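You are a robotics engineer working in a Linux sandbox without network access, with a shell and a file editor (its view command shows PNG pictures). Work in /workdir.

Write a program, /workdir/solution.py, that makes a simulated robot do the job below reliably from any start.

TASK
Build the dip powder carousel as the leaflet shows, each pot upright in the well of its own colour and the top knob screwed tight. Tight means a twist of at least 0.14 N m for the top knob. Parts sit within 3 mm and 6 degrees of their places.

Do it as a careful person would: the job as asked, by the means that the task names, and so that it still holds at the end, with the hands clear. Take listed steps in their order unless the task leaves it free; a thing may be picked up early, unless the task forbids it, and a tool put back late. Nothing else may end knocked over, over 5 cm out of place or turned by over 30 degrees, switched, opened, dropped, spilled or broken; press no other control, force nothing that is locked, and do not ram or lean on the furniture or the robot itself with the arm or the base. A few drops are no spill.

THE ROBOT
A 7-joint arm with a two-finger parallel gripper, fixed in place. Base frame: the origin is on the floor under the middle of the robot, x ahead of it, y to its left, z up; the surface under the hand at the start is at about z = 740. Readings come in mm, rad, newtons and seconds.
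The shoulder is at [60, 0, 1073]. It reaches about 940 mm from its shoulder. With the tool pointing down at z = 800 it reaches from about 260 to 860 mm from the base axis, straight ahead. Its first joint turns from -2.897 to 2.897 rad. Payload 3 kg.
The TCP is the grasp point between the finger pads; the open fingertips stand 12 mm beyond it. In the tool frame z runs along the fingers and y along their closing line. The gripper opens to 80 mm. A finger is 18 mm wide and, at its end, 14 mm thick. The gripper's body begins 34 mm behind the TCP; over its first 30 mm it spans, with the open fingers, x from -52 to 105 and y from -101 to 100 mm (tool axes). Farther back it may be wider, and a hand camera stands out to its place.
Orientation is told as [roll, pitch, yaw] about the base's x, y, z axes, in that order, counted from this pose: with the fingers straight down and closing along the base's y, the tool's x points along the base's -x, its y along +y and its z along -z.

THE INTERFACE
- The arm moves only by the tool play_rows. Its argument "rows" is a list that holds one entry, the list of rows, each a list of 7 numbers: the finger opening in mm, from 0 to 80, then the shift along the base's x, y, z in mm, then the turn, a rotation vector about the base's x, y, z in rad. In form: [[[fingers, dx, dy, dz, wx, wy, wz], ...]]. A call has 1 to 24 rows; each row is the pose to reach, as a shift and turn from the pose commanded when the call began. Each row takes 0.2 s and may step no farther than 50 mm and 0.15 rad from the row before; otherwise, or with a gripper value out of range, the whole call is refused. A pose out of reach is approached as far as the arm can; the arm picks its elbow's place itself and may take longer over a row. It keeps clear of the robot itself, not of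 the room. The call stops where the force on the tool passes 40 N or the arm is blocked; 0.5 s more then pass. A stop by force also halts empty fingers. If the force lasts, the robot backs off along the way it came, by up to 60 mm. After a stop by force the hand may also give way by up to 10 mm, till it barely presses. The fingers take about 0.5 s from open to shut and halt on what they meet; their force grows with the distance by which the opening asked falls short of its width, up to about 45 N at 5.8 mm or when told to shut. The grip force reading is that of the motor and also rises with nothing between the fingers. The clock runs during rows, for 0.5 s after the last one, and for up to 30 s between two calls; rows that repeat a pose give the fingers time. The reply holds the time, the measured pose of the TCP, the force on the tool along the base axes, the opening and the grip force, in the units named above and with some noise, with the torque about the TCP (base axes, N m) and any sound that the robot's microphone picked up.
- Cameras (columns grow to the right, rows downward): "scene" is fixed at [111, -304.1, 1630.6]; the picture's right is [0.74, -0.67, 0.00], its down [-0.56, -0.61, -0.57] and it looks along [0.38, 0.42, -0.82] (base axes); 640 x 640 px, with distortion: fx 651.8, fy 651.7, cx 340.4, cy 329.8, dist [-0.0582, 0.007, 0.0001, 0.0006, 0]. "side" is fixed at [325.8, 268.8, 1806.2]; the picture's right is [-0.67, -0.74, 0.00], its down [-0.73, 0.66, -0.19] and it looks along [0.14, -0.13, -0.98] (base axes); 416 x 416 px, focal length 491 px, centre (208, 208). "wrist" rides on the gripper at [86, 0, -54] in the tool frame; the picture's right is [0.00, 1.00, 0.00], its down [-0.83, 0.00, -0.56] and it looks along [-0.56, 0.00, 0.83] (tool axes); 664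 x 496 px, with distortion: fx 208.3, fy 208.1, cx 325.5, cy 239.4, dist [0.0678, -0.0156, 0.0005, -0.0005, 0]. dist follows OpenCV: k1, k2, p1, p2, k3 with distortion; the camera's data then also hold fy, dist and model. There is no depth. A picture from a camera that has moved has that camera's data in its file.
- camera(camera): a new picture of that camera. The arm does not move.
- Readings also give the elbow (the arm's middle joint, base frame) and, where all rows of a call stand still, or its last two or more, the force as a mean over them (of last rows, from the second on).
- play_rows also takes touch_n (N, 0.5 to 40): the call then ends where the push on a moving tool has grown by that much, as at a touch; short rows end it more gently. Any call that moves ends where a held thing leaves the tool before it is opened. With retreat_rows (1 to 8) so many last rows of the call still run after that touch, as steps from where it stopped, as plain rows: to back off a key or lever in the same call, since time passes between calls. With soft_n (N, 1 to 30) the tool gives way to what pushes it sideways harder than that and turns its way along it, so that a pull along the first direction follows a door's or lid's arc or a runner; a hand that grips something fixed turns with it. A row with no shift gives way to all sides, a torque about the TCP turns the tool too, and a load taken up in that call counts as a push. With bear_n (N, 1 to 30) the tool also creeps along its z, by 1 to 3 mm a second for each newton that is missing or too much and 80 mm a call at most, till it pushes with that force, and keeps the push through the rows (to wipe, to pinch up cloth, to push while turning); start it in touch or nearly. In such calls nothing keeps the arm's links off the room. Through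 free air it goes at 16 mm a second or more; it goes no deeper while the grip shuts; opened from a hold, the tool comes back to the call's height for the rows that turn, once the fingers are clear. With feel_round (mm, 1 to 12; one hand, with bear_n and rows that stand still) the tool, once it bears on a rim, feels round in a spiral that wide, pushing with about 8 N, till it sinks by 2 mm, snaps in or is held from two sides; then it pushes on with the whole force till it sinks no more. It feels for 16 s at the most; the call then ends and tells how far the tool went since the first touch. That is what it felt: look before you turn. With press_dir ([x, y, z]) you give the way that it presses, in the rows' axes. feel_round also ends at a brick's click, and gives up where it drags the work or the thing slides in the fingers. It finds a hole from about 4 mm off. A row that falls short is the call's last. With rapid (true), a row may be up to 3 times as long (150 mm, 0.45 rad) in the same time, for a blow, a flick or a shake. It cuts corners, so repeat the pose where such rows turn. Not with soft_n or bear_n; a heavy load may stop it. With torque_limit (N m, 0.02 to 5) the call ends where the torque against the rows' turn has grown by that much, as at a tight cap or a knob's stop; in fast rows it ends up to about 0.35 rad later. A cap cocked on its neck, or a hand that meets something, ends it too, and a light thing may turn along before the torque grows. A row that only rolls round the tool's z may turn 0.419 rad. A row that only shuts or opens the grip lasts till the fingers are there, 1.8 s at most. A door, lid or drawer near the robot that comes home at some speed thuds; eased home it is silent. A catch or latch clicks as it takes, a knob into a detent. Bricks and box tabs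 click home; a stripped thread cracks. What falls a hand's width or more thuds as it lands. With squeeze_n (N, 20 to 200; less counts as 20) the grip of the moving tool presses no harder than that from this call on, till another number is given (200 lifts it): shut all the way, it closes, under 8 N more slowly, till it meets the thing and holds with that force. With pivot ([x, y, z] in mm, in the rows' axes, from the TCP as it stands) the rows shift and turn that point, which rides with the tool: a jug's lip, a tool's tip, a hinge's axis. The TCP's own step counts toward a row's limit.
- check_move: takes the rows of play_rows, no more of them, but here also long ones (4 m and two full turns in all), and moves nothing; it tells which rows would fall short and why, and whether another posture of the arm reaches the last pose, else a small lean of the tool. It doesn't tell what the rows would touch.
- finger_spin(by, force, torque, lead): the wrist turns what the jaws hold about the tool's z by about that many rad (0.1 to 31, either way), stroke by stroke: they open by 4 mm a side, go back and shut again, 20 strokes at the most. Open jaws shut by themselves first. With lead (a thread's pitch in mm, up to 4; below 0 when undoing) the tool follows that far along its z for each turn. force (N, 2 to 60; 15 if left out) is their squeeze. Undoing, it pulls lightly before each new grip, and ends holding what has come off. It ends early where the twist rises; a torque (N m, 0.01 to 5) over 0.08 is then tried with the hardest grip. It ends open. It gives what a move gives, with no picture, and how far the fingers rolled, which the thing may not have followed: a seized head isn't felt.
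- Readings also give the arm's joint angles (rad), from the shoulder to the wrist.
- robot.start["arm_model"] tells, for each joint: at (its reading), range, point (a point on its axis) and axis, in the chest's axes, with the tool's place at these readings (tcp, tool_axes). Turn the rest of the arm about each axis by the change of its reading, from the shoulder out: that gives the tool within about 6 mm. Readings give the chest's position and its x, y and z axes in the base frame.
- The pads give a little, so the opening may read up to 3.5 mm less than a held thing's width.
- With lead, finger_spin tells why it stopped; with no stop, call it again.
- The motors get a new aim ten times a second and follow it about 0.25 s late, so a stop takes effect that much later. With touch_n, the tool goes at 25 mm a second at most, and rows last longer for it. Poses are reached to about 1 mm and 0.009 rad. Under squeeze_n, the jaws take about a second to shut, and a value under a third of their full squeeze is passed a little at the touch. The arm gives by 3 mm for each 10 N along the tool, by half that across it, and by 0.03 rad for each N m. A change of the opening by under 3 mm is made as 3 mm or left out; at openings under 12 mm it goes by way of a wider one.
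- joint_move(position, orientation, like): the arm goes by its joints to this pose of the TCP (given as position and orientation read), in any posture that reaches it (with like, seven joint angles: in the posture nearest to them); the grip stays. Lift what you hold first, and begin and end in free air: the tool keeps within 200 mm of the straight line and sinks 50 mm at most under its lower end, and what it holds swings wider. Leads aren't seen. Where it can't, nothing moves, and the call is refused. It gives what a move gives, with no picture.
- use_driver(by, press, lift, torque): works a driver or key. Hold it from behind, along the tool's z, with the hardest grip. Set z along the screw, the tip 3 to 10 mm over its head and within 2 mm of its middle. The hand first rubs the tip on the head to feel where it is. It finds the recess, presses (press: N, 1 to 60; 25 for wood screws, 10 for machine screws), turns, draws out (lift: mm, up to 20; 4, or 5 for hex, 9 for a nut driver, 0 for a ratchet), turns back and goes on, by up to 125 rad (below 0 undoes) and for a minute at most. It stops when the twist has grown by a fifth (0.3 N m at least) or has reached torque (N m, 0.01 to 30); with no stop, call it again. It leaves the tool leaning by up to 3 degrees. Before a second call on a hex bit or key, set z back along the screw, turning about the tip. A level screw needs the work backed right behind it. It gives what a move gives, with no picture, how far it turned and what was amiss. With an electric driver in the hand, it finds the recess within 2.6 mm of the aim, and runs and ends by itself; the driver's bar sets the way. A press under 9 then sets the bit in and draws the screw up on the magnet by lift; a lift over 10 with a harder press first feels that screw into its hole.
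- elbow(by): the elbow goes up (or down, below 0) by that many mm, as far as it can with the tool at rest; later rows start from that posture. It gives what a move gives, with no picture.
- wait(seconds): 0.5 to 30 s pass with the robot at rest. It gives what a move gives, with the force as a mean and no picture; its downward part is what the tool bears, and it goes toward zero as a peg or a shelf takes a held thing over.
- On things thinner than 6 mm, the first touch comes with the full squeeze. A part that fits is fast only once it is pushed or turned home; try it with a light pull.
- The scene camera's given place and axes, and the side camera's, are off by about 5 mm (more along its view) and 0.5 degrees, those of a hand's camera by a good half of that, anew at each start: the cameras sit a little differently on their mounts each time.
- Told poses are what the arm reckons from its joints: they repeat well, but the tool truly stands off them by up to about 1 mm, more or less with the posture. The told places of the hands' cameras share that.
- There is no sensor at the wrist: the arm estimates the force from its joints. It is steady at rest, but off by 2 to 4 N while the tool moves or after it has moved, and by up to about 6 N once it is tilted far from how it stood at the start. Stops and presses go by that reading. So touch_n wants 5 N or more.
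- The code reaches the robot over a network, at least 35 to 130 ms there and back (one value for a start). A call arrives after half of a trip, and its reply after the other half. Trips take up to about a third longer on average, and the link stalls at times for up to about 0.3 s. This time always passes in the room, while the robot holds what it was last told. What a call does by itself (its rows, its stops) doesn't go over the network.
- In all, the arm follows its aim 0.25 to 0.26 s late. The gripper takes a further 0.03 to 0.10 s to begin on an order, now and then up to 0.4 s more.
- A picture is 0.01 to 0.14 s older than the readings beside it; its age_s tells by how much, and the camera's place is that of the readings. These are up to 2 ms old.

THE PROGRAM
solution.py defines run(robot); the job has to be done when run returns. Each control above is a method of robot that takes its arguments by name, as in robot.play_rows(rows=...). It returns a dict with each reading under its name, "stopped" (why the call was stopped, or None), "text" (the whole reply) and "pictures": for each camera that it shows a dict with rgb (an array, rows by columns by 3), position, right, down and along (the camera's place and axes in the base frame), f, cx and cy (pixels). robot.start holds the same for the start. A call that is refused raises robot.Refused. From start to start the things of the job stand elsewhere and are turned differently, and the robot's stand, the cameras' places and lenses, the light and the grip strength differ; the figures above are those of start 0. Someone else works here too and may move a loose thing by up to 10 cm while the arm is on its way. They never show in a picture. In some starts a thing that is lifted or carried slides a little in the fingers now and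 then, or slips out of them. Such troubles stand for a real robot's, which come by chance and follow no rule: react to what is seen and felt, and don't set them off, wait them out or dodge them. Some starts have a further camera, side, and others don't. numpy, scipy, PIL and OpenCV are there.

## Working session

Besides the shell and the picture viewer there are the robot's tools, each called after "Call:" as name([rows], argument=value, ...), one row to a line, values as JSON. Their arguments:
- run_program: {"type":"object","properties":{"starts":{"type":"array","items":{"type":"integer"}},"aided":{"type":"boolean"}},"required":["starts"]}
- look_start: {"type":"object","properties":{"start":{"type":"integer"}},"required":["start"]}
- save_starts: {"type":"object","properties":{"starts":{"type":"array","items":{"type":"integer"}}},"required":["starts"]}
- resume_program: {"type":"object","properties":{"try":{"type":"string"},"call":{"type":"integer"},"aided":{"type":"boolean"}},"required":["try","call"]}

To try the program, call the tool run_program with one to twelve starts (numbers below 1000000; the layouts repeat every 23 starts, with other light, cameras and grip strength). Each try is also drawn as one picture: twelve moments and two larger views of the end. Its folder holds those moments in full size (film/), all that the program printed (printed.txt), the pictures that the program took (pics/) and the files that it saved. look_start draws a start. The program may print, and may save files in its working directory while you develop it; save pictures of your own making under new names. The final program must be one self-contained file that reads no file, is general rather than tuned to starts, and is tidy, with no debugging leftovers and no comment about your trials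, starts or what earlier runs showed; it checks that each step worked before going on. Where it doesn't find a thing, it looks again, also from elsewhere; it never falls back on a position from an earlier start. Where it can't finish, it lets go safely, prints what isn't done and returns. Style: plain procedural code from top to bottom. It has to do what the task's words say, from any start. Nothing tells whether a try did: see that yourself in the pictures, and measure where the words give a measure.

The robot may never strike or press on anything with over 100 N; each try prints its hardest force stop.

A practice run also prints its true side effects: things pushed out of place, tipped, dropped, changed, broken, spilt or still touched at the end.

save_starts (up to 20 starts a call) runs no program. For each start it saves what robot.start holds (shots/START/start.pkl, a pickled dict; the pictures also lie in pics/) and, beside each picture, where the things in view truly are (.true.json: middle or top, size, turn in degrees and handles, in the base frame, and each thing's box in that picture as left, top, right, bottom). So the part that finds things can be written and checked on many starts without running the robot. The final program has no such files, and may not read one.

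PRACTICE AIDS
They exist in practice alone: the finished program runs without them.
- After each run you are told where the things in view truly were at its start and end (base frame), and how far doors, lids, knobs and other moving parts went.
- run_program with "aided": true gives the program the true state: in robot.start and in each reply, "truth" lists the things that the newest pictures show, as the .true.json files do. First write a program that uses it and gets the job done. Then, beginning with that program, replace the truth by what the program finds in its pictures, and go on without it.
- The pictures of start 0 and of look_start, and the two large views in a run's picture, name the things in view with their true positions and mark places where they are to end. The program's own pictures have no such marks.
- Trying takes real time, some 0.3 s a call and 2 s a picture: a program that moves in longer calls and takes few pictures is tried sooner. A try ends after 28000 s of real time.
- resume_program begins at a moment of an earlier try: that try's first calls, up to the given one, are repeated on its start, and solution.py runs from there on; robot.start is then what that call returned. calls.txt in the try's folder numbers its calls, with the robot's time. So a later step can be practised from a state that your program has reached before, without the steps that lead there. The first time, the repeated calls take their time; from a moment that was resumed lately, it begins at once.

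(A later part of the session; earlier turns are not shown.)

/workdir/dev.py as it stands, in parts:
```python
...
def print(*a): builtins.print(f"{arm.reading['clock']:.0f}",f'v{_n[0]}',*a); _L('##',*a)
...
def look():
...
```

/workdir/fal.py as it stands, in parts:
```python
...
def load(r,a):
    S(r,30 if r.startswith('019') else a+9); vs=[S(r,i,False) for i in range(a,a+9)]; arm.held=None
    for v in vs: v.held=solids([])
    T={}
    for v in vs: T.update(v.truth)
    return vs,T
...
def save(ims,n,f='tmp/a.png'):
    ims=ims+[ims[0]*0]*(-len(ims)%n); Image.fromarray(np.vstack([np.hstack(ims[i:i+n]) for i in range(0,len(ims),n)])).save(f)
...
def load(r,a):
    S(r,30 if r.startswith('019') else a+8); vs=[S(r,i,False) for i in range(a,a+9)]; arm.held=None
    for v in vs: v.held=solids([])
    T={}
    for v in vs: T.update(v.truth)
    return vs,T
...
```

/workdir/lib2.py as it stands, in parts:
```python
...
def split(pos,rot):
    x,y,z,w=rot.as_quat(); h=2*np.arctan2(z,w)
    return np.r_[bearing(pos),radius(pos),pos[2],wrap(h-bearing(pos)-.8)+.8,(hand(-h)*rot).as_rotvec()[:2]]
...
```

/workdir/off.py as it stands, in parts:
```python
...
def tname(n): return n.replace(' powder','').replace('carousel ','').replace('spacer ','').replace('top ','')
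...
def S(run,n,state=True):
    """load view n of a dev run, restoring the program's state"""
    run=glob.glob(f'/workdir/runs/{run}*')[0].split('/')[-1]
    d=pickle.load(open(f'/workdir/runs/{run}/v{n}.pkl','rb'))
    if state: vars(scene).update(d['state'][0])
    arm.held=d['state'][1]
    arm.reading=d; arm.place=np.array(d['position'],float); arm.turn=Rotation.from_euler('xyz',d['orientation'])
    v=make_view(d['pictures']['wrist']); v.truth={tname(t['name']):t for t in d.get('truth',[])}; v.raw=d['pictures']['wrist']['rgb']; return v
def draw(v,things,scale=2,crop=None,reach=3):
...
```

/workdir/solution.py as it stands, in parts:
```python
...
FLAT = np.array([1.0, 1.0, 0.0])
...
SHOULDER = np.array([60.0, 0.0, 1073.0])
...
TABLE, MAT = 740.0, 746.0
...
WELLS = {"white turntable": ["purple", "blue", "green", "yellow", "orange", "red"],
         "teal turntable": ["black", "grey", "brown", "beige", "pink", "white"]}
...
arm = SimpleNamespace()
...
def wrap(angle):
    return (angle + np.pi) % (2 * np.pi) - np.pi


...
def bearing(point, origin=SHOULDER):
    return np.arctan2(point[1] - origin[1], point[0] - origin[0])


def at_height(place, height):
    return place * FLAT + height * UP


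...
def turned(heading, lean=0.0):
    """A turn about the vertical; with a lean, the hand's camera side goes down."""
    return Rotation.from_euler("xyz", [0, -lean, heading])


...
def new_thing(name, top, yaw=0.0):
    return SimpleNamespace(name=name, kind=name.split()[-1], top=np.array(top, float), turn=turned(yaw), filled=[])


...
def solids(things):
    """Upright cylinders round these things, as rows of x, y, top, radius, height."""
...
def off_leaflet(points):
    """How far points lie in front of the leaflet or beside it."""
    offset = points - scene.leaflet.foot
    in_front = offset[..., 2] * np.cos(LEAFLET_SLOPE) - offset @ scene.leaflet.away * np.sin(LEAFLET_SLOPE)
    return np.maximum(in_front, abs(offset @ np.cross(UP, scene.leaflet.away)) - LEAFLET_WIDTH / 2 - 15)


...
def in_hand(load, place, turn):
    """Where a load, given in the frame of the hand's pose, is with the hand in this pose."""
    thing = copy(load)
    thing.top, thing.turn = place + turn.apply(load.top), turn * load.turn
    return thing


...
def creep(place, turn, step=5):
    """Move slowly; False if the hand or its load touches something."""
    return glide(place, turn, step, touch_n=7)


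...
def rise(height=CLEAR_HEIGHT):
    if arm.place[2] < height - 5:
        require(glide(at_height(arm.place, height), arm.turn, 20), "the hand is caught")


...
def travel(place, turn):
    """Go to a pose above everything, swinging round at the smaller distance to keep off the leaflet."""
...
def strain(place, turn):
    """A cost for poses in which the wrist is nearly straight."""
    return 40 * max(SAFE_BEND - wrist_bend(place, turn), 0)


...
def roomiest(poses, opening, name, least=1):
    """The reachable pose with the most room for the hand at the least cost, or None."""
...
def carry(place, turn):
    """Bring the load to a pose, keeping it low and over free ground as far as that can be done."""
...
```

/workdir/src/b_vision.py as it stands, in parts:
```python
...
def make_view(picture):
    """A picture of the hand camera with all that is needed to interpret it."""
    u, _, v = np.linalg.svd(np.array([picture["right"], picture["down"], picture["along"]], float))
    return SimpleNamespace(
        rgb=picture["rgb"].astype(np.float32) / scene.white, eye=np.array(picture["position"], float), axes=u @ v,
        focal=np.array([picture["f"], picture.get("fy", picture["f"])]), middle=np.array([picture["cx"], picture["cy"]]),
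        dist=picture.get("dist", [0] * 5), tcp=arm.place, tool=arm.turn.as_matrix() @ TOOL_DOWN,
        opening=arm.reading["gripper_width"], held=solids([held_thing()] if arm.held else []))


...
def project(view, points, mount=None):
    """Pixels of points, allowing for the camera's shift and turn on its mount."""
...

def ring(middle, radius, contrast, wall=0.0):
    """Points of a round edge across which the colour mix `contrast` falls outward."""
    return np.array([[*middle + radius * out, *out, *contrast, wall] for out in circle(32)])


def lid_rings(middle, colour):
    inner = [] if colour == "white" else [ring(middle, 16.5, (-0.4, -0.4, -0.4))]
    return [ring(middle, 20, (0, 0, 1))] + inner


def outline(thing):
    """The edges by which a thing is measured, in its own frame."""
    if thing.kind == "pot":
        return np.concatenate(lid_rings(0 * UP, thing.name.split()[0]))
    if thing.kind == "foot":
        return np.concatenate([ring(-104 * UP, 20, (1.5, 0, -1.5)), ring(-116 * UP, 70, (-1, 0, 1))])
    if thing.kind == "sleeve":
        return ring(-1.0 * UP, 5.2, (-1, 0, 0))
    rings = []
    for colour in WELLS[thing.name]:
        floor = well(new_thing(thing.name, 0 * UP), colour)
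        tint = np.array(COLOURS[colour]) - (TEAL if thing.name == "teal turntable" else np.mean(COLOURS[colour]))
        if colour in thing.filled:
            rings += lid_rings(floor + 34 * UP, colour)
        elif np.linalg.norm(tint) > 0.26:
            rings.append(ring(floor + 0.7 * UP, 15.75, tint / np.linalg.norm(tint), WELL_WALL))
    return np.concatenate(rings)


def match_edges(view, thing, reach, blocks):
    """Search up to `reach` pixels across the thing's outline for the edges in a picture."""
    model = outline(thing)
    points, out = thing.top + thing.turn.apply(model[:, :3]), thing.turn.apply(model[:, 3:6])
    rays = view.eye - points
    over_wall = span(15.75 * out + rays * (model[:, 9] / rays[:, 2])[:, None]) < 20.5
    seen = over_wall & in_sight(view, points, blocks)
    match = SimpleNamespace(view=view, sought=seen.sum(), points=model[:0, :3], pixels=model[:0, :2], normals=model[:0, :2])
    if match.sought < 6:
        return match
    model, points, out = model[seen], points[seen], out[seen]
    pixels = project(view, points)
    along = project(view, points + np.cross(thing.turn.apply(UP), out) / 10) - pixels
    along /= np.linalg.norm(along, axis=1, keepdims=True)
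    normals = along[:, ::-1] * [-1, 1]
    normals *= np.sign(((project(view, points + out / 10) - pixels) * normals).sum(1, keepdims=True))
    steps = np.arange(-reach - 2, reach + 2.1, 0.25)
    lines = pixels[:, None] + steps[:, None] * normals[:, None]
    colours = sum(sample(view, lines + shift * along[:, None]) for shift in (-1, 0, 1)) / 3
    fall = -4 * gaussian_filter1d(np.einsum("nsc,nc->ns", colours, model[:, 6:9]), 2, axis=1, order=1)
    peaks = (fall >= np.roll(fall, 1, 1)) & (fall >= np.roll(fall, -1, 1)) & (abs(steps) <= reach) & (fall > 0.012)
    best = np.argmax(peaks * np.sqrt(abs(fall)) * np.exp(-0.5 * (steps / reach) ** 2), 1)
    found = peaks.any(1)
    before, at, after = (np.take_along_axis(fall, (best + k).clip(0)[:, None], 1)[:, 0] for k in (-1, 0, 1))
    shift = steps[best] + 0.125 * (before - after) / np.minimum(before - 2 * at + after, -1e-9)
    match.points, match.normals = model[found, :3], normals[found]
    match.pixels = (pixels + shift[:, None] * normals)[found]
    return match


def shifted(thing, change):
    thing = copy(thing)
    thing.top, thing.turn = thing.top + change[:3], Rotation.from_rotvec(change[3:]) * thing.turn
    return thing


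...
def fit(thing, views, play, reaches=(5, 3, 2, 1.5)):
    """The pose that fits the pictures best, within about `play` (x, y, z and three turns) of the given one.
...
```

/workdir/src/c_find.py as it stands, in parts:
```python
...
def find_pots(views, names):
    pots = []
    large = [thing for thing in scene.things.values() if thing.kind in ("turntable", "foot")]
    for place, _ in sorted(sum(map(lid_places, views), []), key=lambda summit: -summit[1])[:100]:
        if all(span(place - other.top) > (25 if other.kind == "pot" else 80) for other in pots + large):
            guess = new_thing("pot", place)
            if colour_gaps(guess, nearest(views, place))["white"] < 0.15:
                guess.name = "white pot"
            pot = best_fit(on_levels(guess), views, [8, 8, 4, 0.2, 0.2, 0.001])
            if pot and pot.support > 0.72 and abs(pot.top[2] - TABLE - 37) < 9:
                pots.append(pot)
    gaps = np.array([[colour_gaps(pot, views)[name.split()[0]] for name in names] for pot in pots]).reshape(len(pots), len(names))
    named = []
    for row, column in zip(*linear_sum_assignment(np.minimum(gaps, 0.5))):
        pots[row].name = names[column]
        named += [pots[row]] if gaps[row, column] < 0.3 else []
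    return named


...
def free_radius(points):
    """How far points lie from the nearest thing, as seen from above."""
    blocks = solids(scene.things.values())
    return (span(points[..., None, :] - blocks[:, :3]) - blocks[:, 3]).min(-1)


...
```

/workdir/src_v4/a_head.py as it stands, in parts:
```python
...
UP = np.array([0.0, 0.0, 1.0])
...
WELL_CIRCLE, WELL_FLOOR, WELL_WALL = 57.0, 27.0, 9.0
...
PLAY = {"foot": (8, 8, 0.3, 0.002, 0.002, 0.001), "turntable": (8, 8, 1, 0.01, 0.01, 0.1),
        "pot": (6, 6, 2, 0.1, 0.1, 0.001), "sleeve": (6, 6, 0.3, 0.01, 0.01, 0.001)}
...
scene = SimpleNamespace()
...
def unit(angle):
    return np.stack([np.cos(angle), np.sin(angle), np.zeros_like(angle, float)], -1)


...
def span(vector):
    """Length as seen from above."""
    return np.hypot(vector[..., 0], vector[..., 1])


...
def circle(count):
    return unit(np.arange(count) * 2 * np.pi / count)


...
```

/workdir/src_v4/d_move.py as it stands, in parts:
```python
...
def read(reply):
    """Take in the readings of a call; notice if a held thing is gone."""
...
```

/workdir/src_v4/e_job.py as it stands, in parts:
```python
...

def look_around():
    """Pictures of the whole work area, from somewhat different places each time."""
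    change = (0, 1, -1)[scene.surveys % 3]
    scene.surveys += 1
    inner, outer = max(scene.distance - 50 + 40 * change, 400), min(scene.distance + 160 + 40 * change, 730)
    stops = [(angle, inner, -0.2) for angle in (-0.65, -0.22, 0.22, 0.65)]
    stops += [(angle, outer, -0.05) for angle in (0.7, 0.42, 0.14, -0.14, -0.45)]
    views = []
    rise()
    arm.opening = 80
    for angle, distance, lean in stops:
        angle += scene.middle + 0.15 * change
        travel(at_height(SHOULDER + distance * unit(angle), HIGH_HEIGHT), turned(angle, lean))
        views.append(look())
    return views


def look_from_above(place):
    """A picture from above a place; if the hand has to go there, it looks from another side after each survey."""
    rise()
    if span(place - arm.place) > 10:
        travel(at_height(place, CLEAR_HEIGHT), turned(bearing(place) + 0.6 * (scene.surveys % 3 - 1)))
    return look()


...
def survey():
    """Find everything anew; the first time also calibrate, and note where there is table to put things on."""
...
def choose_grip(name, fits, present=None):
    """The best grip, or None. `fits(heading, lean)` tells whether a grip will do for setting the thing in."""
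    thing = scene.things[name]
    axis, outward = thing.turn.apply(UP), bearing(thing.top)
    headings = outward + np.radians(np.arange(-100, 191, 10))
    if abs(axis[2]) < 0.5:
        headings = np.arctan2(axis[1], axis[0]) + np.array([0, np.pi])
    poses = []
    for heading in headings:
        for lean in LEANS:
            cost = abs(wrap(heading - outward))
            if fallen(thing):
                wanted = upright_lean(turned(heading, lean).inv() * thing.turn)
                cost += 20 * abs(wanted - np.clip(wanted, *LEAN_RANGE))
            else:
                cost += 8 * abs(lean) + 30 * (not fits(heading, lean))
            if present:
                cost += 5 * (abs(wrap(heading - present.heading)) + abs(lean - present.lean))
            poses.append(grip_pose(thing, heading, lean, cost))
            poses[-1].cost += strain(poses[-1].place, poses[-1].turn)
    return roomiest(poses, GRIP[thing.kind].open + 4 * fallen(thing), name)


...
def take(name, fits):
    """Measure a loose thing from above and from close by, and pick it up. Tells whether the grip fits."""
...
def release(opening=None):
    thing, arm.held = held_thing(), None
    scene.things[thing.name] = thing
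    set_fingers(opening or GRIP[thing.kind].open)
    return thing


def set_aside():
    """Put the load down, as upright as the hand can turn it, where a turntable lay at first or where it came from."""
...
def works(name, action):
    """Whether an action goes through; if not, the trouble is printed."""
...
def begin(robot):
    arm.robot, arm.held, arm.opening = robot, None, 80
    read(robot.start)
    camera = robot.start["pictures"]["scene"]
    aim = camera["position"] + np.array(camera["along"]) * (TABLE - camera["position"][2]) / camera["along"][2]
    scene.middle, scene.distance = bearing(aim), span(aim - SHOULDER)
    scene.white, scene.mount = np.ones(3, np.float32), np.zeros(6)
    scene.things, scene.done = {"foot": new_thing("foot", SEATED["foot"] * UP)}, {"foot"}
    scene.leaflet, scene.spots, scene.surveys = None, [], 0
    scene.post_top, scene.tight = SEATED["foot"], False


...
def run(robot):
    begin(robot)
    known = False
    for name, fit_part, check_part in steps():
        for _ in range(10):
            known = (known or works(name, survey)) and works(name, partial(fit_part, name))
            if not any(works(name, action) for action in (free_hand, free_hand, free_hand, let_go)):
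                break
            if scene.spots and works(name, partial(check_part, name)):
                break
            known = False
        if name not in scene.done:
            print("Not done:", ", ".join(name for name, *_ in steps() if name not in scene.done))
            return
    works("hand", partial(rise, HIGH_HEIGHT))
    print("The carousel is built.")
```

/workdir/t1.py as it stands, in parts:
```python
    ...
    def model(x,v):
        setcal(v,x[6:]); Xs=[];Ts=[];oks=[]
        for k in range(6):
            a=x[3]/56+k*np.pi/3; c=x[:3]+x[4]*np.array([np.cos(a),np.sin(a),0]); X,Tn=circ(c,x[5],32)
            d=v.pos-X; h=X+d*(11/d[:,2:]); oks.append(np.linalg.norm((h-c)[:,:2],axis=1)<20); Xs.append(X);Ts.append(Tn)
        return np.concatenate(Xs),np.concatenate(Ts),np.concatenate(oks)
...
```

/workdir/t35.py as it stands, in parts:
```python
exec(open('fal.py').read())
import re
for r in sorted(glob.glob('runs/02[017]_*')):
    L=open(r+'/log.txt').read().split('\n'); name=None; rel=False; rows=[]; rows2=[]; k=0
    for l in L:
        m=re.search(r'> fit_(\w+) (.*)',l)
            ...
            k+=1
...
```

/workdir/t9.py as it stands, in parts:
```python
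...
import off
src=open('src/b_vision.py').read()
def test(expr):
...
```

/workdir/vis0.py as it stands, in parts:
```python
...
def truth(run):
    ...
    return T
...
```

View /workdir/tmp/a.png

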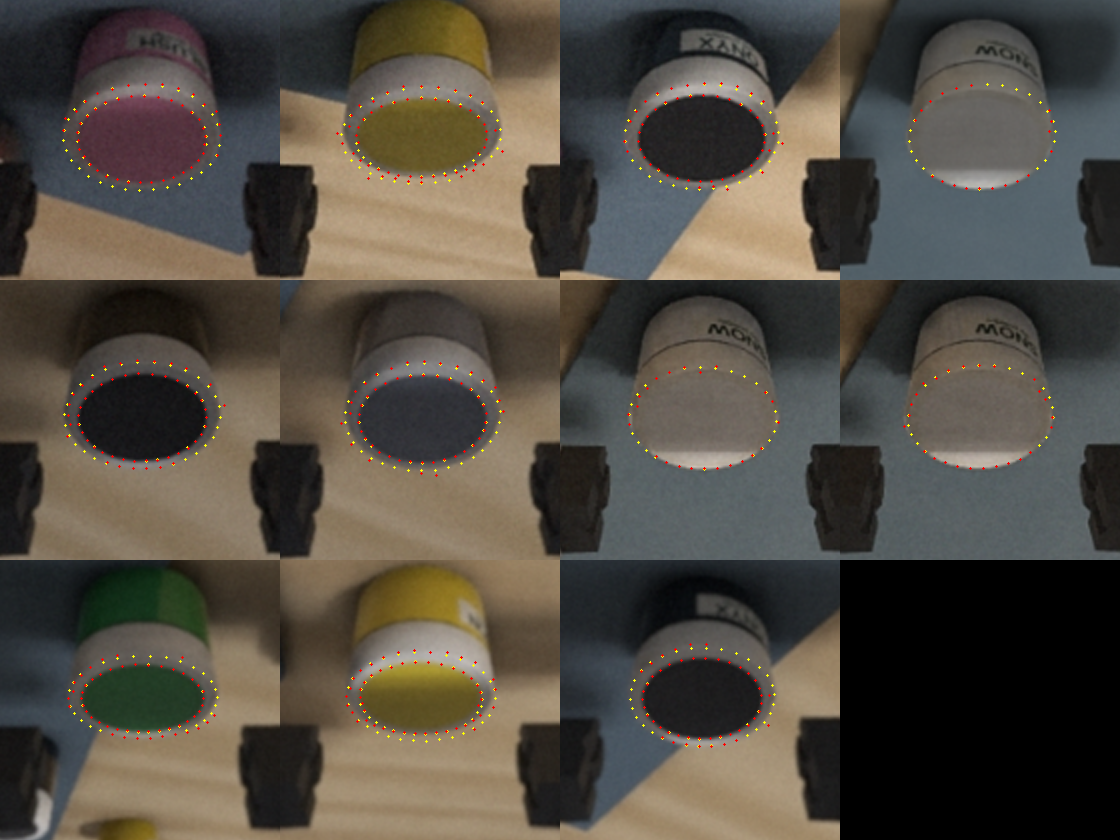

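```bash
cd /workdir && cat > t38.py <<'E'
exec(open('fal.py').read())
import sys
ims=[]; rng=np.random.default_rng(0); FP=[]
if not os.path.exists('tmp/white.json'):
    o=[]
    for r in sorted(glob.glob('runs/01[789]_*')+glob.glob('runs/02*')):
        for f in glob.glob(r+'/v*.pkl'):
            d=pickle.load(open(f,'rb'))
            if 'state' not in d or d['state'][1] is not None: continue
            t=[t for t in d.get('truth',[]) if tname(t['name'])=='white pot']
            if t and t[0]['tilt']<15 and t[0]['centre'][2]<770 and span(np.array(t[0]['centre'])-d['position'])<6 and d['position'][2]<920: o.append((r[5:],int(f.split('/v')[-1][:-4])))
    json.dump(o,open('tmp/white.json','w'))
for r,n in json.load(open('tmp/white.json')):
    try: v=S(r,n)
    except Exception as e: continue
    if 'white pot' not in scene.things: continue
    th=scene.things['white pot']
    f=fit(th,[v],PLAY['pot'],(8,5,3,2,1.5))
    e=[]
    for k in range(6):
        g=shifted(th,np.r_[42*unit(k*1.05),0,0,0])
        if free_radius(g.top)>20: e.append(fit(g,[v],PLAY['pot'],(8,5,3,2,1.5)).support)
    print(r,n,round(v.tcp[2]),round(f.support,2),f.top-17*UP-v.truth['white pot']['centre'],'empty',round(max(e,default=0),2))
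    if v.tcp[2]<850:
        c=project(v,f.top[None])[0]; ims.append(np.array(draw(v,[f],2,[int(x) for x in (c[0]-60,c[1]-60,c[0]+60,c[1]+60)]).resize((200,200))))
save(ims,6)
E
python t38.py
```

```text
017_start0 103 915 0.97 [ 0.07  1.57 -1.01] empty 0.09
017_start0 104 802 0.81 [ 0.5   1.68 -1.32] empty 0.19
018_start1 106 800 0.62 [ 0.19 -3.43 -0.77] empty 0.25
018_start1 105 915 0.91 [ 1.54 -2.33 -1.27] empty 0.38
018_start2 136 915 0.94 [ 0.03  1.97 -0.14] empty 0.38
018_start2 137 803 0.84 [ 0.49  2.02 -0.26] empty 0.38
018_start4 103 915 0.97 [ 0.49 -0.21 -1.06] empty 0.19
018_start4 104 802 0.56 [ 2.22  0.93 -2.57] empty 0.3
018_start6 109 914 0.91 [-0.71  0.38 -0.86] empty 0.38
018_start6 110 803 0.97 [-0.03  1.19 -0.77] empty 0.29
019_start1 57 801 0.94 [ 1.1  -1.78  0.13] empty 0.21
019_start1 56 915 0.81 [ 0.14 -2.24  1.13] empty 0.34
019_start6 55 802 0.88 [-2.57  1.45 -1.25] empty 0.28
019_start6 54 915 1.0 [-1.45  0.8  -1.02] empty 0.25
019_start7 57 915 1.0 [-0.18  0.58 -0.52] empty 0.5
019_start7 58 802 0.88 [-0.51  1.95 -1.06] empty 0.47
020_start2 98 803 0.88 [ 0.6   2.43 -0.75] empty 0.44
020_start2 97 915 0.94 [ 0.18  1.89 -0.13] empty 0.38
020_start8 74 803 1.0 [-0.23  0.66 -0.46] empty 0.53
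020_start8 73 915 0.97 [-0.59  0.01  0.23] empty 0.53
021_start10 85 915 0.97 [-0.52  0.66  0.01] empty 0.31
021_start10 86 802 0.78 [-0.29  0.92 -0.31] empty 0.35
021_start11 85 915 0.97 [-0.12  1.26 -0.85] empty 0.22
021_start11 86 802 0.94 [-0.08  2.6  -1.41] empty 0.27
021_start4 85 914 0.97 [-0.28 -0.73  0.08] empty 0.22
021_start4 86 803 0.56 [ 0.04  0.51 -0.97] empty 0.25
021_start4 74 802 0.47 [-0.66  0.29 -0.26] empty 0.3
021_start4 73 915 1.0 [ 0.24 -0.26 -0.87] empty 0.22
021_start5 85 915 0.97 [-1.69  0.62  0.21] empty 0.44
021_start5 86 802 0.78 [-1.13  1.17 -0.16] empty 0.38
021_start9 111 915 0.97 [-0.07  1.06 -0.65] empty 0.31
021_start9 112 803 0.81 [ 0.28  1.05 -0.68] empty 0.19
027_start23 85 914 0.97 [ 1.31  1.82 -1.51] empty 0.41
027_start23 98 802 0.69 [ 1.93  2.48 -2.37] empty 0.41
027_start23 97 915 0.97 [ 1.7   1.91 -1.47] empty 0.41
027_start23 86 801 0.59 [ 1.97  1.14 -1.58] empty 0.41
027_start33 120 803 0.94 [ 0.36  0.79 -0.1 ] empty 0.44
027_start33 119 915 0.94 [ 0.23  0.63 -0.14] empty 0.28
028_start120 20 915 0.97 [-0.62  0.72 -1.3 ] empty 0.38
028_start120 21 802 0.97 [-1.1   1.   -0.83] empty 0.4
028_start146 38 916 0.97 [ 0.39 -0.69 -0.12] empty 0.22
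028_start146 39 803 0.78 [ 0.7   0.83 -1.2 ] empty 0.17
028_start27 35 803 0.97 [ 0.56  1.1  -0.7 ] empty 0.06
028_start27 34 915 1.0 [ 0.22 -0.03  0.3 ] empty 0.12
028_start48 26 915 1.0 [ 0.24  0.99 -1.05] empty 0.31
028_start48 27 802 0.84 [ 0.5   1.73 -0.85] empty 0.5
028_start74 26 915 1.0 [-0.9   1.66 -1.  ] empty 0.47
028_start74 27 802 0.81 [-1.08  2.71 -1.25] empty 0.42
```

View /workdir/tmp/a.png

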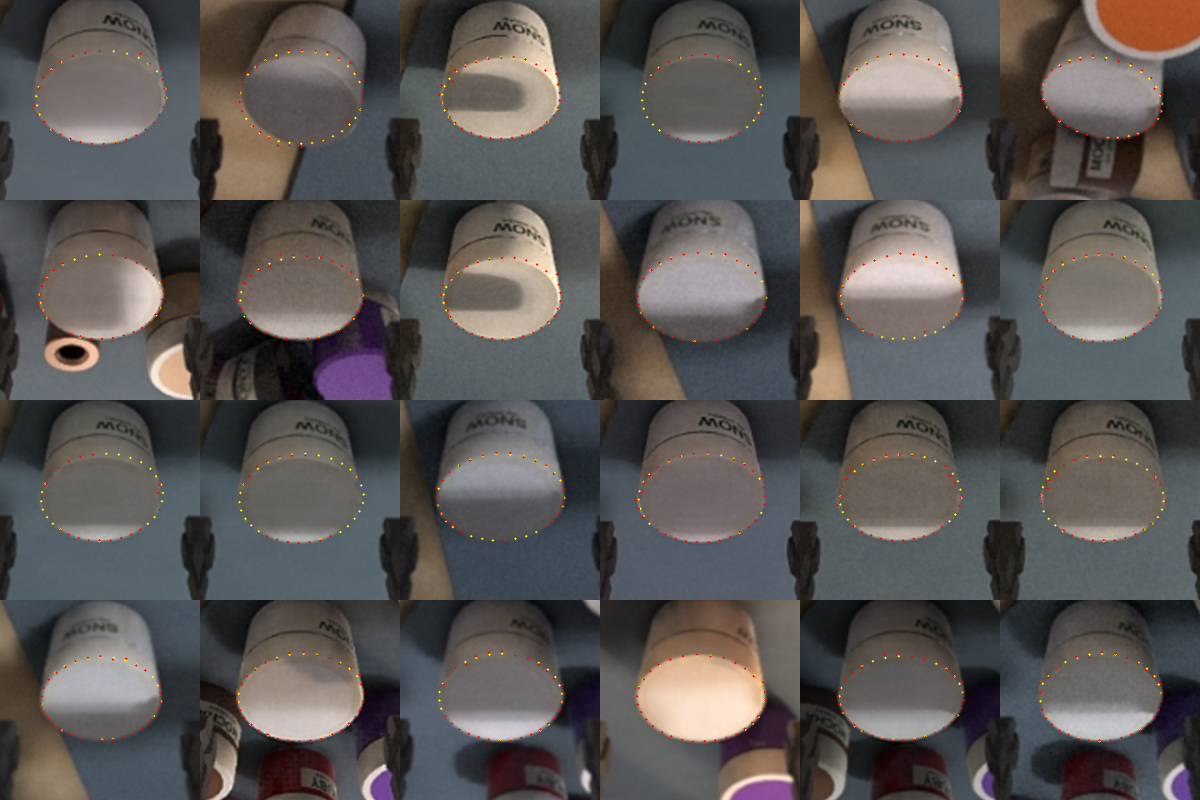

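```bash
cd /workdir && cat > t39.py <<'E'
exec(open('fal.py').read())
import inspect
src=open('src/b_vision.py').read()
base=src[src.index('def match_edges'):src.index('def shifted')]
cases=[]
for r,n in json.load(open('tmp/white.json')):
    v=S(r,n)
    if 'white pot' in scene.things: cases.append((v,dict(vars(scene))))
def test(tag):
    P=[];E=[];D=[]
    for v,st in cases:
        vars(scene).update(st); th=scene.things['white pot']
        f=fit(th,[v],PLAY['pot'],(8,5,3,2,1.5)); P.append(f.support); D.append(f.top-17*UP-v.truth['white pot']['centre'])
        for k in range(3):
            g=shifted(th,np.r_[42*unit(k*2.1),0,0,0])
            if free_radius(g.top)>20: E.append(fit(g,[v],PLAY['pot'],(8,5,3,2,1.5)).support)
    print(tag,'present',np.sort(P)[:6],'empty',np.sort(E)[-6:],np.median(E).round(2),'err',np.std(D,0),np.abs(D).max(0))
test('now')
for gain in (0.6,0.4,0.3):
    exec(base.replace('''fall = -4 * gaussian_filter1d(np.einsum("nsc,nc->ns", colours, model[:, 6:9]), 2, axis=1, order=1)''',
     f'''fall = {gain}*4*np.linalg.norm(gaussian_filter1d(colours, 2, axis=1, order=1),axis=-1)'''))
    test(f'norm {gain}')
for gain in (1,0.7,.5):
    exec(base.replace('''fall = -4 * gaussian_filter1d(np.einsum("nsc,nc->ns", colours, model[:, 6:9]), 2, axis=1, order=1)''',
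     f'''g=-4*gaussian_filter1d(colours, 2, axis=1, order=1); fall = {gain}*np.maximum(g[...,2],g[...,0])'''))
    test(f'max rb {gain}')
E
python t39.py
```

```text
now present [0.47 0.56 0.56 0.59 0.62 0.69] empty [0.38 0.41 0.41 0.41 0.44 0.44] 0.19 err [0.93 1.26 0.68] [2.57 3.43 2.57]
norm 0.6 present [0.81 0.84 0.84 0.84 0.88 0.88] empty [0.59 0.62 0.65 0.66 0.81 0.84] 0.31 err [1.22 1.35 0.79] [3.02 3.63 2.5 ]
norm 0.4 present [0.78 0.78 0.81 0.81 0.81 0.81] empty [0.5  0.56 0.56 0.58 0.62 0.78] 0.19 err [1.23 1.35 0.82] [3.05 3.65 2.6 ]
norm 0.3 present [0.66 0.66 0.66 0.69 0.72 0.72] empty [0.38 0.41 0.44 0.47 0.53 0.67] 0.16 err [1.22 1.35 0.81] [2.98 3.59 2.47]
max rb 1 present [0.75 0.81 0.84 0.84 0.84 0.84] empty [0.44 0.44 0.45 0.47 0.47 0.5 ] 0.22 err [0.93 1.27 0.69] [2.89 3.77 1.79]
max rb 0.7 present [0.71 0.75 0.75 0.75 0.75 0.78] empty [0.28 0.28 0.28 0.3  0.34 0.34] 0.12 err [0.93 1.35 0.68] [2.89 3.8  1.79]
max rb 0.5 present [0.56 0.59 0.59 0.59 0.61 0.72] empty [0.22 0.22 0.25 0.25 0.28 0.31] 0.09 err [1.09 1.36 0.66] [3.56 3.04 1.79]
```

```bash
cd /workdir && python - <<'E'
p='src/b_vision.py'; s=open(p).read()
s=s.replace('''def ring(middle, radius, contrast, wall=0.0):
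    """Points of a round edge across which the colour mix `contrast` falls outward."""
    return np.array([[*middle + radius * out, *out, *contrast, wall] for out in circle(32)])
''','''def ring(middle, radius, *mixes, wall=0.0):
    """Points of a round edge, perhaps behind a wall, across which one of up to two colour mixes falls outward."""
    return np.array([[*middle + radius * out, *out, wall, *mixes[0], *mixes[-1]] for out in circle(32)])
''')
s=s.replace("ring(middle, 20, (0, 0, 1))","ring(middle, 20, (0, 0, 0.7), (0.7, 0, 0))")
s=s.replace("tint / np.linalg.norm(tint), WELL_WALL)","tint / np.linalg.norm(tint), wall=WELL_WALL)")
s=s.replace("(model[:, 9] / rays[:, 2])","(model[:, 6] / rays[:, 2])")
s=s.replace('''    fall = -4 * gaussian_filter1d(np.einsum("nsc,nc->ns", colours, model[:, 6:9]), 2, axis=1, order=1)
''','''    slopes = gaussian_filter1d(colours, 2, axis=1, order=1)
    fall = np.einsum("nsc,nmc->mns", -4 * slopes, model[:, 7:].reshape(-1, 2, 3)).max(0)
''')
open(p,'w').write(s)
E
cat reg.py; (python t35.py > tmp/t35.txt &  python reg.py '02[0-8]*' > tmp/reg.txt; wait); cat tmp/t35.txt tmp/reg.txt
```

```text
exec(open('off.py').read())
import sys
def job(x):
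    r,a,k=x; S(r,k); old=scene.things.get('knob'); mount=scene.mount; vs=[S(r,n,False) for n in range(a,a+9)]; T={}
    for v in vs: T.update(v.truth); v.held=solids([])
    out=[]
    if a==1:
        scene.done={'foot'}; scene.things={'foot':new_thing('foot',864*UP)}
        if k==9: balance(vs)
        scene.mount=np.zeros(6)
        try:
            take_stock(vs); out.append('pre '+' '.join(f"{scene.things[n].support:.2f}" if n in scene.things else 'MISS' for n in WELLS))
        except RuntimeError as e: out.append(str(e))
        scene.mount=mount
        if k==9: return f'{r} {out}'
    take_stock(vs); lo=9
    for n,t in T.items():
        if n in scene.done or n.split()[-1] not in SIZE or t['centre'][2]<700: continue
        f=scene.things.get(n)
        if not f: out.append(f'MISS {n}'); continue
        e=middle_of(f)-t['centre']
        if span(e)>3.5 or abs(np.degrees(tilt_of(f.turn))-t['tilt'])>25: out.append(f"BAD {n} {e} {tilt_of(f.turn):.1f}/{t['tilt']}")
        if 'pot' in n: lo=min(lo,f.support)
    kb,sl=scene.things.get('knob'),scene.things.get('sleeve')
    return f"{r} {a} {' | '.join(out)} potmin {lo:.2f} sl {sl and round(getattr(sl,'support',0),2)} knob {kb and (round(float(kb.support),2),round(float(tilt_of(kb.turn)),1),old and int(span(middle_of(old)-middle_of(kb))))}"
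J=[]
for pat in sys.argv[1:]:
    for r in sorted(glob.glob(f'runs/{pat}')):
        r=r[5:]; N=len(glob.glob(f'runs/{r}/v*.pkl'))
        J.append((r,1,15 if N>15 else 9))
        if r.startswith('022'): J[-1]=(r,N-8,N)
from multiprocessing import Pool
with Pool(2) as P:
    for l in P.imap(job,J): print(l)
020_start2 12 [-0.88  2.14  1.64  0.04  0.26] take [-0.84  0.14]
020_start8 12 [-0.86  3.19  2.92  0.04  0.12] take [-0.7   0.13]
021_start10 12 [-0.81  2.68  2.49  0.04  0.11] take [-0.72  0.19]
021_start11 12 [-0.81  1.68  1.39  0.04  0.12] take [-0.81  0.12]
021_start3 12 [-0.86  1.92  1.81  0.03  0.13] take [-0.69  0.13]
021_start4 12 [-0.86  2.32  2.32  0.02  0.14] take [-0.72  0.1 ]
021_start5 12 [-0.81  2.58  2.15  0.03  0.15] take [-0.67  0.13]
021_start9 12 [-0.88  1.85  1.45  0.03  0.12] take [-0.81  0.15]
027_start23 12 [-0.86  2.95  2.54  0.03  0.13] take [-0.71  0.13]
027_start27 6 [-0.86  2.11  2.99  0.03  0.26] take [-0.8   0.19]
027_start33 12 [-0.83  3.25  2.88  0.04  0.13] take [-0.67  0.18]
027_start9 4 [-0.98  1.57  1.58  0.02  0.04] take [-0.91  0.12]
020_start2 1 pre 1.00 1.00 potmin 0.91 sl 0.98 knob (0.73, 0.0, 5)
020_start8 1 pre 0.99 0.94 potmin 0.91 sl 1.0 knob (0.8, 0.0, 2)
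021_start10 1 pre 1.00 0.96 potmin 0.81 sl 0.94 knob (0.76, 0.0, 5)
021_start11 1 pre 1.00 0.99 potmin 0.89 sl 0.92 knob (0.72, 0.0, 1)
021_start3 1 pre 1.00 1.00 potmin 0.89 sl 1.0 knob (0.71, 0.0, 6)
021_start4 1 pre 1.00 0.99 potmin 0.85 sl 0.85 knob (0.76, 0.0, 3)
021_start5 1 pre 1.00 0.97 potmin 0.89 sl 0.98 knob (0.69, 0.0, 6)
021_start9 1 pre 1.00 1.00 potmin 0.91 sl 0.89 knob (0.75, 0.0, 8)
022_start0 33  potmin 0.80 sl 0.79 knob (0.63, 0.0, 3)
022_start1 33  potmin 0.89 sl 0.72 knob (0.61, 0.0, 0)
022_start10 42  potmin 0.83 sl 0.74 knob (0.69, 0.0, 0)
022_start4 33  potmin 9.00 sl 0.99 knob (0.76, 1.6, 0)
022_start6 30  potmin 0.90 sl 0.75 knob (0.73, 1.6, 4)
022_start7 35  potmin 0.85 sl 0.8 knob (0.76, 0.0, 30)
023_start0 1 pre 1.00 0.99 potmin 0.81 sl 0.84 knob (0.7, 0.0, 0)
023_start10 1 pre 1.00 1.00 potmin 0.84 sl 1.0 knob (0.76, 0.0, 0)
023_start7 1 pre 0.99 0.99 potmin 0.91 sl 1.0 knob (0.69, 0.0, 0)
023_start8 1 pre 0.99 0.96 potmin 0.93 sl 1.0 knob (0.8, 0.0, 0)multiprocessing.pool.RemoteTraceback: 
"""
Traceback (most recent call last):
  File "/workdir/reg.py", line 4, in job
    r,a,k=x; S(r,k); old=scene.things.get('knob'); mount=scene.mount; vs=[S(r,n,False) for n in range(a,a+9)]; T={}
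             ~^^^^^
  File "<string>", line 27, in S
FileNotFoundError: [Errno 2] No such file or directory: '/workdir/runs/024_start0/v9.pkl'
"""

The above exception was the direct cause of the following exception:

Traceback (most recent call last):
  File "/workdir/reg.py", line 34, in <module>
    for l in P.imap(job,J): print(l)
             ~~~~~~^^^^^^^
FileNotFoundError: [Errno 2] No such file or directory: '/workdir/runs/024_start0/v9.pkl'
```

```bash
cd /workdir && python - <<'E'
p='src/e_job.py'; s=open(p).read()
s=s.replace('''def look_around():
    """Pictures of the whole work area, from somewhat different places each time."""
    change = (0, 1, -1)[scene.surveys % 3]
    scene.surveys += 1
''','''def variation():
    """Each new attempt at a step looks and grips from another side."""
    return (0, 1, -1)[scene.attempt % 3]


def look_around():
    """Pictures of the whole work area."""
    change = variation()
''')
s=s.replace('''    """A picture from above a place; if the hand has to go there, it looks from another side after each survey."""
''','')
s=s.replace("turned(bearing(place) + 0.6 * (scene.surveys % 3 - 1))","turned(bearing(place) + 0.6 * variation())")
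s=s.replace("            cost = abs(wrap(heading - outward))","            cost = abs(wrap(heading - outward - 0.8 * variation()))")
s=s.replace("scene.leaflet, scene.spots, scene.surveys = None, [], 0","scene.leaflet, scene.spots, scene.attempt = None, [], 0")
s=s.replace("""        for _ in range(10):
            known =""","""        for attempt in range(10):
            scene.attempt = attempt
            known =""")
open(p,'w').write(s)
E
grep -n surveys src/*.py
cat > inj2.py <<'E'

# ---- injected: some pots are laid on their sides before their turn, then the normal job goes on
def _lay(name,rng):
    take(name,any_grip); load=arm.held; poses=[]
    for k in range(150):
        spot=arm.origin+rng.normal(size=3)*90*FLAT
        if not(380<span(spot-SHOULDER)<740 and off_leaflet(spot)>110 and spot@scene.leaflet.away>scene.front and free_radius(spot)>32): continue
        turn=turned(bearing(spot)+rng.uniform(-1.5,3.2),-1.05)
        x,y,top,_,height=solids([in_hand(load,0*UP,turn)])[0]
        place=at_height(spot,MAT+8)-[x,y,top-height]
        poses.append(SimpleNamespace(place=place,turn=turn,cost=strain(place,turn)+rng.uniform(0,3)))
    pose=roomiest(poses,56,None,4)
    if not pose: set_aside(); return
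    carry(pose.place+25*UP,pose.turn); creep(pose.place,pose.turn,2); release(56); rise()
    travel(at_height(arm.place,960),turned(bearing(arm.place))); look()
    t=_T.get(name); print('LAID',name,t and (t['centre'],t['tilt']))
    if t: scene.things[name]=new_thing(name,np.array(t['centre'])+20*UP)
_cht=check_turntable
def check_turntable(name):
    _cht(name)
    rng=np.random.default_rng(int(abs(scene.things['foot'].top[0]*1000)))
    for c in rng.choice(WELLS[name],3,replace=False):
        if not works('lay',partial(_lay,f'{c} pot',rng)): works('lay',free_hand)
    works('s',survey)
E
cat src/[a-e]_*.py dev.py inj2.py > solution.py
```

```text
(no output)
```

Call:
run_program(starts=[27,9], aided=true)

```text
start 27: the program ran to its end; ended at 1980 s after 966 calls; force stops 0; side effects: none; picture: runs/029_start27/film.png
truly, at the start (base frame, mm): carousel foot middle [516.0, -9.0, 802.0], turned -173.0 degrees; red powder pot middle [464.0, 225.0, 763.0], turned -90.0 degrees; orange powder pot middle [344.0, 128.0, 763.0], turned 94.0 degrees; yellow powder pot middle [586.0, 394.0, 757.0], turned 74.0 degrees; green powder pot middle [402.0, 296.0, 763.0], turned -58.0 degrees; blue powder pot middle [526.0, 161.0, 763.0], turned -90.0 degrees; purple powder pot middle [402.0, 225.0, 763.0], turned -90.0 degrees; white turntable middle [392.0, -197.0, 756.0], turned -83.0 degrees; white powder pot middle [402.0, 161.0, 763.0], turned -90.0 degrees; pink powder pot middle [526.0, 225.0, 763.0], turned -90.0 degrees; beige powder pot middle [330.0, 187.0, 763.0], turned 176.0 degrees; brown powder pot middle [464.0, 161.0, 763.0], turned -90.0 degrees; grey powder pot middle [349.0, 381.0, 757.0], turned -80.0 degrees;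 black powder pot middle [464.0, 289.0, 763.0], turned -90.0 degrees; teal turntable middle [585.0, -205.0, 756.0], turned -90.0 degrees; spacer sleeve middle [600.0, 239.0, 760.0], turned 79.0 degrees
truly, at the end (base frame, mm): carousel foot middle [516.0, -9.0, 802.0], turned -173.0 degrees; red powder pot middle [467.0, 19.0, 782.0], turned 99.0 degrees; orange powder pot middle [467.0, -38.0, 782.0], turned 20.0 degrees; green powder pot middle [565.0, -39.0, 782.0], turned 27.0 degrees; blue powder pot middle [566.0, 18.0, 782.0], turned -28.0 degrees; purple powder pot middle [517.0, 47.0, 782.0], turned 44.0 degrees; white turntable middle [516.0, -9.0, 776.0], turned -91.0 degrees; white powder pot middle [467.0, 19.0, 842.0], turned -162.0 degrees; pink powder pot middle [467.0, -38.0, 842.0], turned -72.0 degrees; beige powder pot middle [516.0, -67.0, 842.0], turned 83.0 degrees; brown powder pot middle [566.0, -39.0, 842.0], turned -9.0 degrees; grey powder pot middle [566.0, 19.0, 842.0], turned 68.0 degrees; black powder pot middle [517.0, 47.0, 842.0], turned 144.0 degrees; teal turntable middle [516.0, -9.0, 836.0], turned -90.0 degrees; spacer sleeve middle [516.0, -9.0, 806.0], turned 34.0 degrees; top knob middle [516.0, -9.0, 864.0], turned -24.0 degrees
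178 v22 LAID green pot ([421.0, 446.0, 760.0], 90)
220 v25 LAID yellow pot ([559.0, 441.0, 760.0], 90)
264 v28 LAID orange pot ([371.0, 251.0, 763.0], 0)
334 v39 purple pot: it slipped out of the fingers
342 v40 purple pot: it does not sit in its well
554 v59 green pot: it has to be stood up and gripped anew
582 v60 green pot: it does not sit in its well
726 v75 yellow pot: it has to be stood up and gripped anew
753 v76 yellow pot: it does not sit in its well
1154 v111 LAID beige pot ([340.0, 482.0, 757.0], 0)
1197 v114 LAID pink pot ([625.0, 301.0, 760.0], 90)
1432 v137 beige pot: it slipped out of the fingers
1435 v138 beige pot: it does not sit in its well
1562 v153 pink pot: it has to be stood up and gripped anew
1588 v154 pink pot: it does not sit in its well
1980 v176 The carousel is built.

start 9: the program ran to its end; ended at 2259 s after 1072 calls; force stops 0; side effects: none; picture: runs/029_start9/film.png
truly, at the start (base frame, mm): carousel foot middle [460.0, 517.0, 802.0], turned -142.0 degrees; red powder pot middle [240.0, 629.0, 763.0], turned -45.0 degrees; orange powder pot middle [227.0, 463.0, 761.0], turned 41.0 degrees; yellow powder pot middle [165.0, 641.0, 763.0], turned 137.0 degrees; green powder pot middle [202.0, 838.0, 757.0], turned 79.0 degrees; blue powder pot middle [329.0, 627.0, 763.0], turned -45.0 degrees; purple powder pot middle [196.0, 585.0, 763.0], turned -45.0 degrees; white turntable middle [507.0, 251.0, 756.0], turned -59.0 degrees; white powder pot middle [241.0, 540.0, 763.0], turned -45.0 degrees; pink powder pot middle [284.0, 672.0, 763.0], turned -45.0 degrees; beige powder pot middle [161.0, 536.0, 763.0], turned 153.0 degrees; brown powder pot middle [285.0, 583.0, 763.0], turned -45.0 degrees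; grey powder pot middle [64.0, 687.0, 757.0], turned 157.0 degrees; black powder pot middle [131.0, 726.0, 757.0], turned -70.0 degrees; teal turntable middle [629.0, 410.0, 756.0], turned -45.0 degrees; spacer sleeve middle [248.0, 738.0, 760.0], turned 37.0 degrees
truly, at the end (base frame, mm): carousel foot middle [460.0, 517.0, 802.0], turned -142.0 degrees; red powder pot middle [409.0, 495.0, 782.0], turned 176.0 degrees; orange powder pot middle [453.0, 461.0, 782.0], turned -25.0 degrees; yellow powder pot middle [506.0, 482.0, 782.0], turned -171.0 degrees; green powder pot middle [513.0, 539.0, 782.0], turned -154.0 degrees; blue powder pot middle [468.0, 573.0, 782.0], turned 80.0 degrees; purple powder pot middle [416.0, 551.0, 782.0], turned -82.0 degrees; white turntable middle [460.0, 517.0, 776.0], turned -37.0 degrees; white powder pot middle [450.0, 460.0, 842.0], turned -51.0 degrees; pink powder pot middle [505.0, 480.0, 842.0], turned 1.0 degrees; beige powder pot middle [513.0, 537.0, 842.0], turned -71.0 degrees; brown powder pot middle [470.0, 573.0, 842.0], turned 161.0 degrees; grey powder pot middle [416.0, 554.0, 842.0], turned 13.0 degrees; black powder pot middle [406.0, 496.0, 842.0], turned -159.0 degrees; teal turntable middle [460.0, 517.0, 836.0], turned 21.0 degrees; spacer sleeve middle [460.0, 517.0, 806.0], turned 52.0 degrees
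192 v22 LAID purple pot ([306.0, 475.0, 760.0], 90)
240 v25 LAID blue pot ([382.0, 584.0, 760.0], 90)
367 v38 purple pot: it has to be stood up and gripped anew
399 v39 purple pot: it does not sit in its well
532 v54 blue pot: it has to be stood up and gripped anew
559 v55 blue pot: it does not sit in its well
683 v70 green pot: it has to be stood up and gripped anew
709 v71 green pot: it does not sit in its well
1118 v108 LAID brown pot ([380.0, 607.0, 763.0], 79)
1169 v111 LAID grey pot ([217.0, 653.0, 766.0], 90)
1213 v114 LAID beige pot ([84.0, 643.0, 760.0], 90)
1354 v129 grey pot: it has to be stood up and gripped anew
1381 v130 grey pot: it does not sit in its well
1518 v145 brown pot: it has to be stood up and gripped anew
1546 v146 brown pot: it does not sit in its well
1678 v161 beige pot: it has to be stood up and gripped anew
1710 v162 beige pot: it does not sit in its well
1926 v184 knob: the arm fell short
1946 v185 knob: it is not tight on its seat
2259 v199 The carousel is built.
```

```bash
cd /workdir && grep -n "fit_knob" runs/029_start9/log.txt; awk '$1>=1880 && $1<=2100' runs/029_start9/log.txt | cut -c1-200 | head -60; grep -c JOINTS runs/029_*/log.txt; grep STRAIGHT runs/029_*/log.txt | cut -c1-200
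```

```text
498:1918 > fit_knob knob
516:1972 > fit_knob knob
1880 look 181 [240.7 541.  801.6] 
1884    white pot err [-0.6  0.7 -0.1] tilt 0 0 yaw  sup 0.89
1884    grip twist 0 lean 0
1890 HELD white pot [239.9 540.5 784.8] err [-0.2 -1.2  0.4] tilt 0 w 38.3
1890    width 38.3 13.5
1890 > carry
1900 look 182 [406.8 497.5 894.4] held err [-0.4 -1.4 -0.2] tilt 0
1900    teal turntable err [-0.6 -0.   1. ] tilt 0 0 yaw -0.4 sup 0.79
1911 stop [406.4, 497.2, 851.4] [-0.7, 0.0, 0.7] 38.3 13.4 stopped in row 15: the force on the tool changed by as much  []
1911 > spin_turntable 0.029096101482174674
1913 > release 45
1918 look 183 [406.6 494.9 915. ] 
1918    teal turntable err [-0.6  0.8  1.5] tilt 0 0 yaw -1.2 sup 0.89
1918 > fit_knob knob
1924 look 184 [375.2 795.3 915. ] 
1926 ## knob: the arm fell short
1931 look 185 [459.1 518.5 915.2] 
1931    teal turntable err [-0.7  0.8  1.4] tilt 0 0 yaw -0.9 sup 0.95
1944 stop [459.6, 518.2, 876.9] [0.3, -0.7, 1.5] 0.0 15.8 stopped in row 22: the force on the tool changed by as much  []
1946 ## knob: it is not tight on its seat
1946 > survey
1948 look 186 [ 602.5  278.7 1020.8] 
1951 look 187 [ 437.4  480.2 1019.3] 
1953 look 188 [ 196.5  595.5 1020. ] 
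1956 look 189 [ -63.6  596.8 1020.3] 
1958 look 190 [-123.8  706.6 1019.2] 
1961 look 191 [  78.8  730.6 1020.5] 
1965 look 192 [ 279.5  696.1 1019.8] 
1968 look 193 [ 462.9  608.2 1020.1] 
1972 look 194 [ 630.5  457.1 1020.2] 
1972    teal turntable err [-0.1  1.   0.5] tilt 0 0 yaw -1.0 sup 0.98
1972 > fit_knob knob
1996 look 195 [375.7 795.1 914.5] 
2005 look 196 [376.7 798.2 792.7] 
2010    grip twist 160 lean -0.5
2018    width 29.0 36.0
2018 > set_aside
2018 > carry
2041 stop [474.4, 219.8, 762.2] [-1.5, -1.0, 1.3] 29.0 35.6 stopped in row 13: the force on the tool changed by as much  []
2041 > release 56
2054 look 197 [473.9 219.6 791.9] 
2054    grip twist 73 lean 0
2061    width 29.3 36.7
2061 > carry
2072 look 198 [460.2 517.6 895.2] 
2072    teal turntable err [-0.5  0.7  1. ] tilt 1 0 yaw -0.8 sup 0.91
2081 stop [459.3, 517.8, 877.6] [-0.7, -1.3, 1.3] 29.3 36.0 stopped in row 20: the force on the tool changed by as much  []
runs/029_start27/log.txt:3
runs/029_start9/log.txt:2
runs/029_start27/log.txt:464 STRAIGHT [-2.15, 0.403, 1.906, 2.751, -0.621, 0.485, -0.202] [-0.103, -0.428, -0.012, 2.688, 0.126, 0.754, -0.714] [ 465.5  -36.1 1020.2]
runs/029_start27/log.txt:528 STRAIGHT [-2.264, 0.326, 2.046, 2.766, -0.49, 0.438, -0.127] [-0.087, -0.433, -0.024, 2.697, 0.096, 0.74, -0.527] [ 464.4  -36.4 1019.6]
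runs/029_start27/log.txt:594 STRAIGHT [-0.344, 0.229, 1.148, 2.04, -0.206, 1.215, 0.157] [0.709, 0.101, 0.044, 2.042, -0.003, 1.201, 0.007] [ 444.6  358.6 1019.7]
runs/029_start27/log.txt:704 STRAIGHT [-2.176, 0.387, 1.939, 2.759, -0.632, 0.473, -0.033] [-0.087, -0.433, -0.024, 2.693, 0.093, 0.749, -0.529] [ 464.2  -36.7 1020.9]
runs/029_start27/log.txt:867 STRAIGHT [-2.105, 0.473, 1.841, 2.745, -0.791, 0.52, 0.077] [-0.093, -0.442, -0.017, 2.707, 0.093, 0.724, -0.524] [ 464.3  -37.  1020.5]
runs/029_start27/log.txt:929 STRAIGHT [-2.166, 0.391, 1.925, 2.754, -0.651, 0.475, -0.014] [-0.087, -0.431, -0.028, 2.697, 0.089, 0.733, -0.527] [ 465.6  -38.4 1020.1]
runs/029_start9/log.txt:1707 STRAIGHT [-1.07, 0.206, 1.463, 2.538, 0.372, 0.541, -1.723] [0.724, -0.202, -0.342, 2.461, 0.44, 0.845, -1.693] [ 475.6  218.1 1019.9]
```

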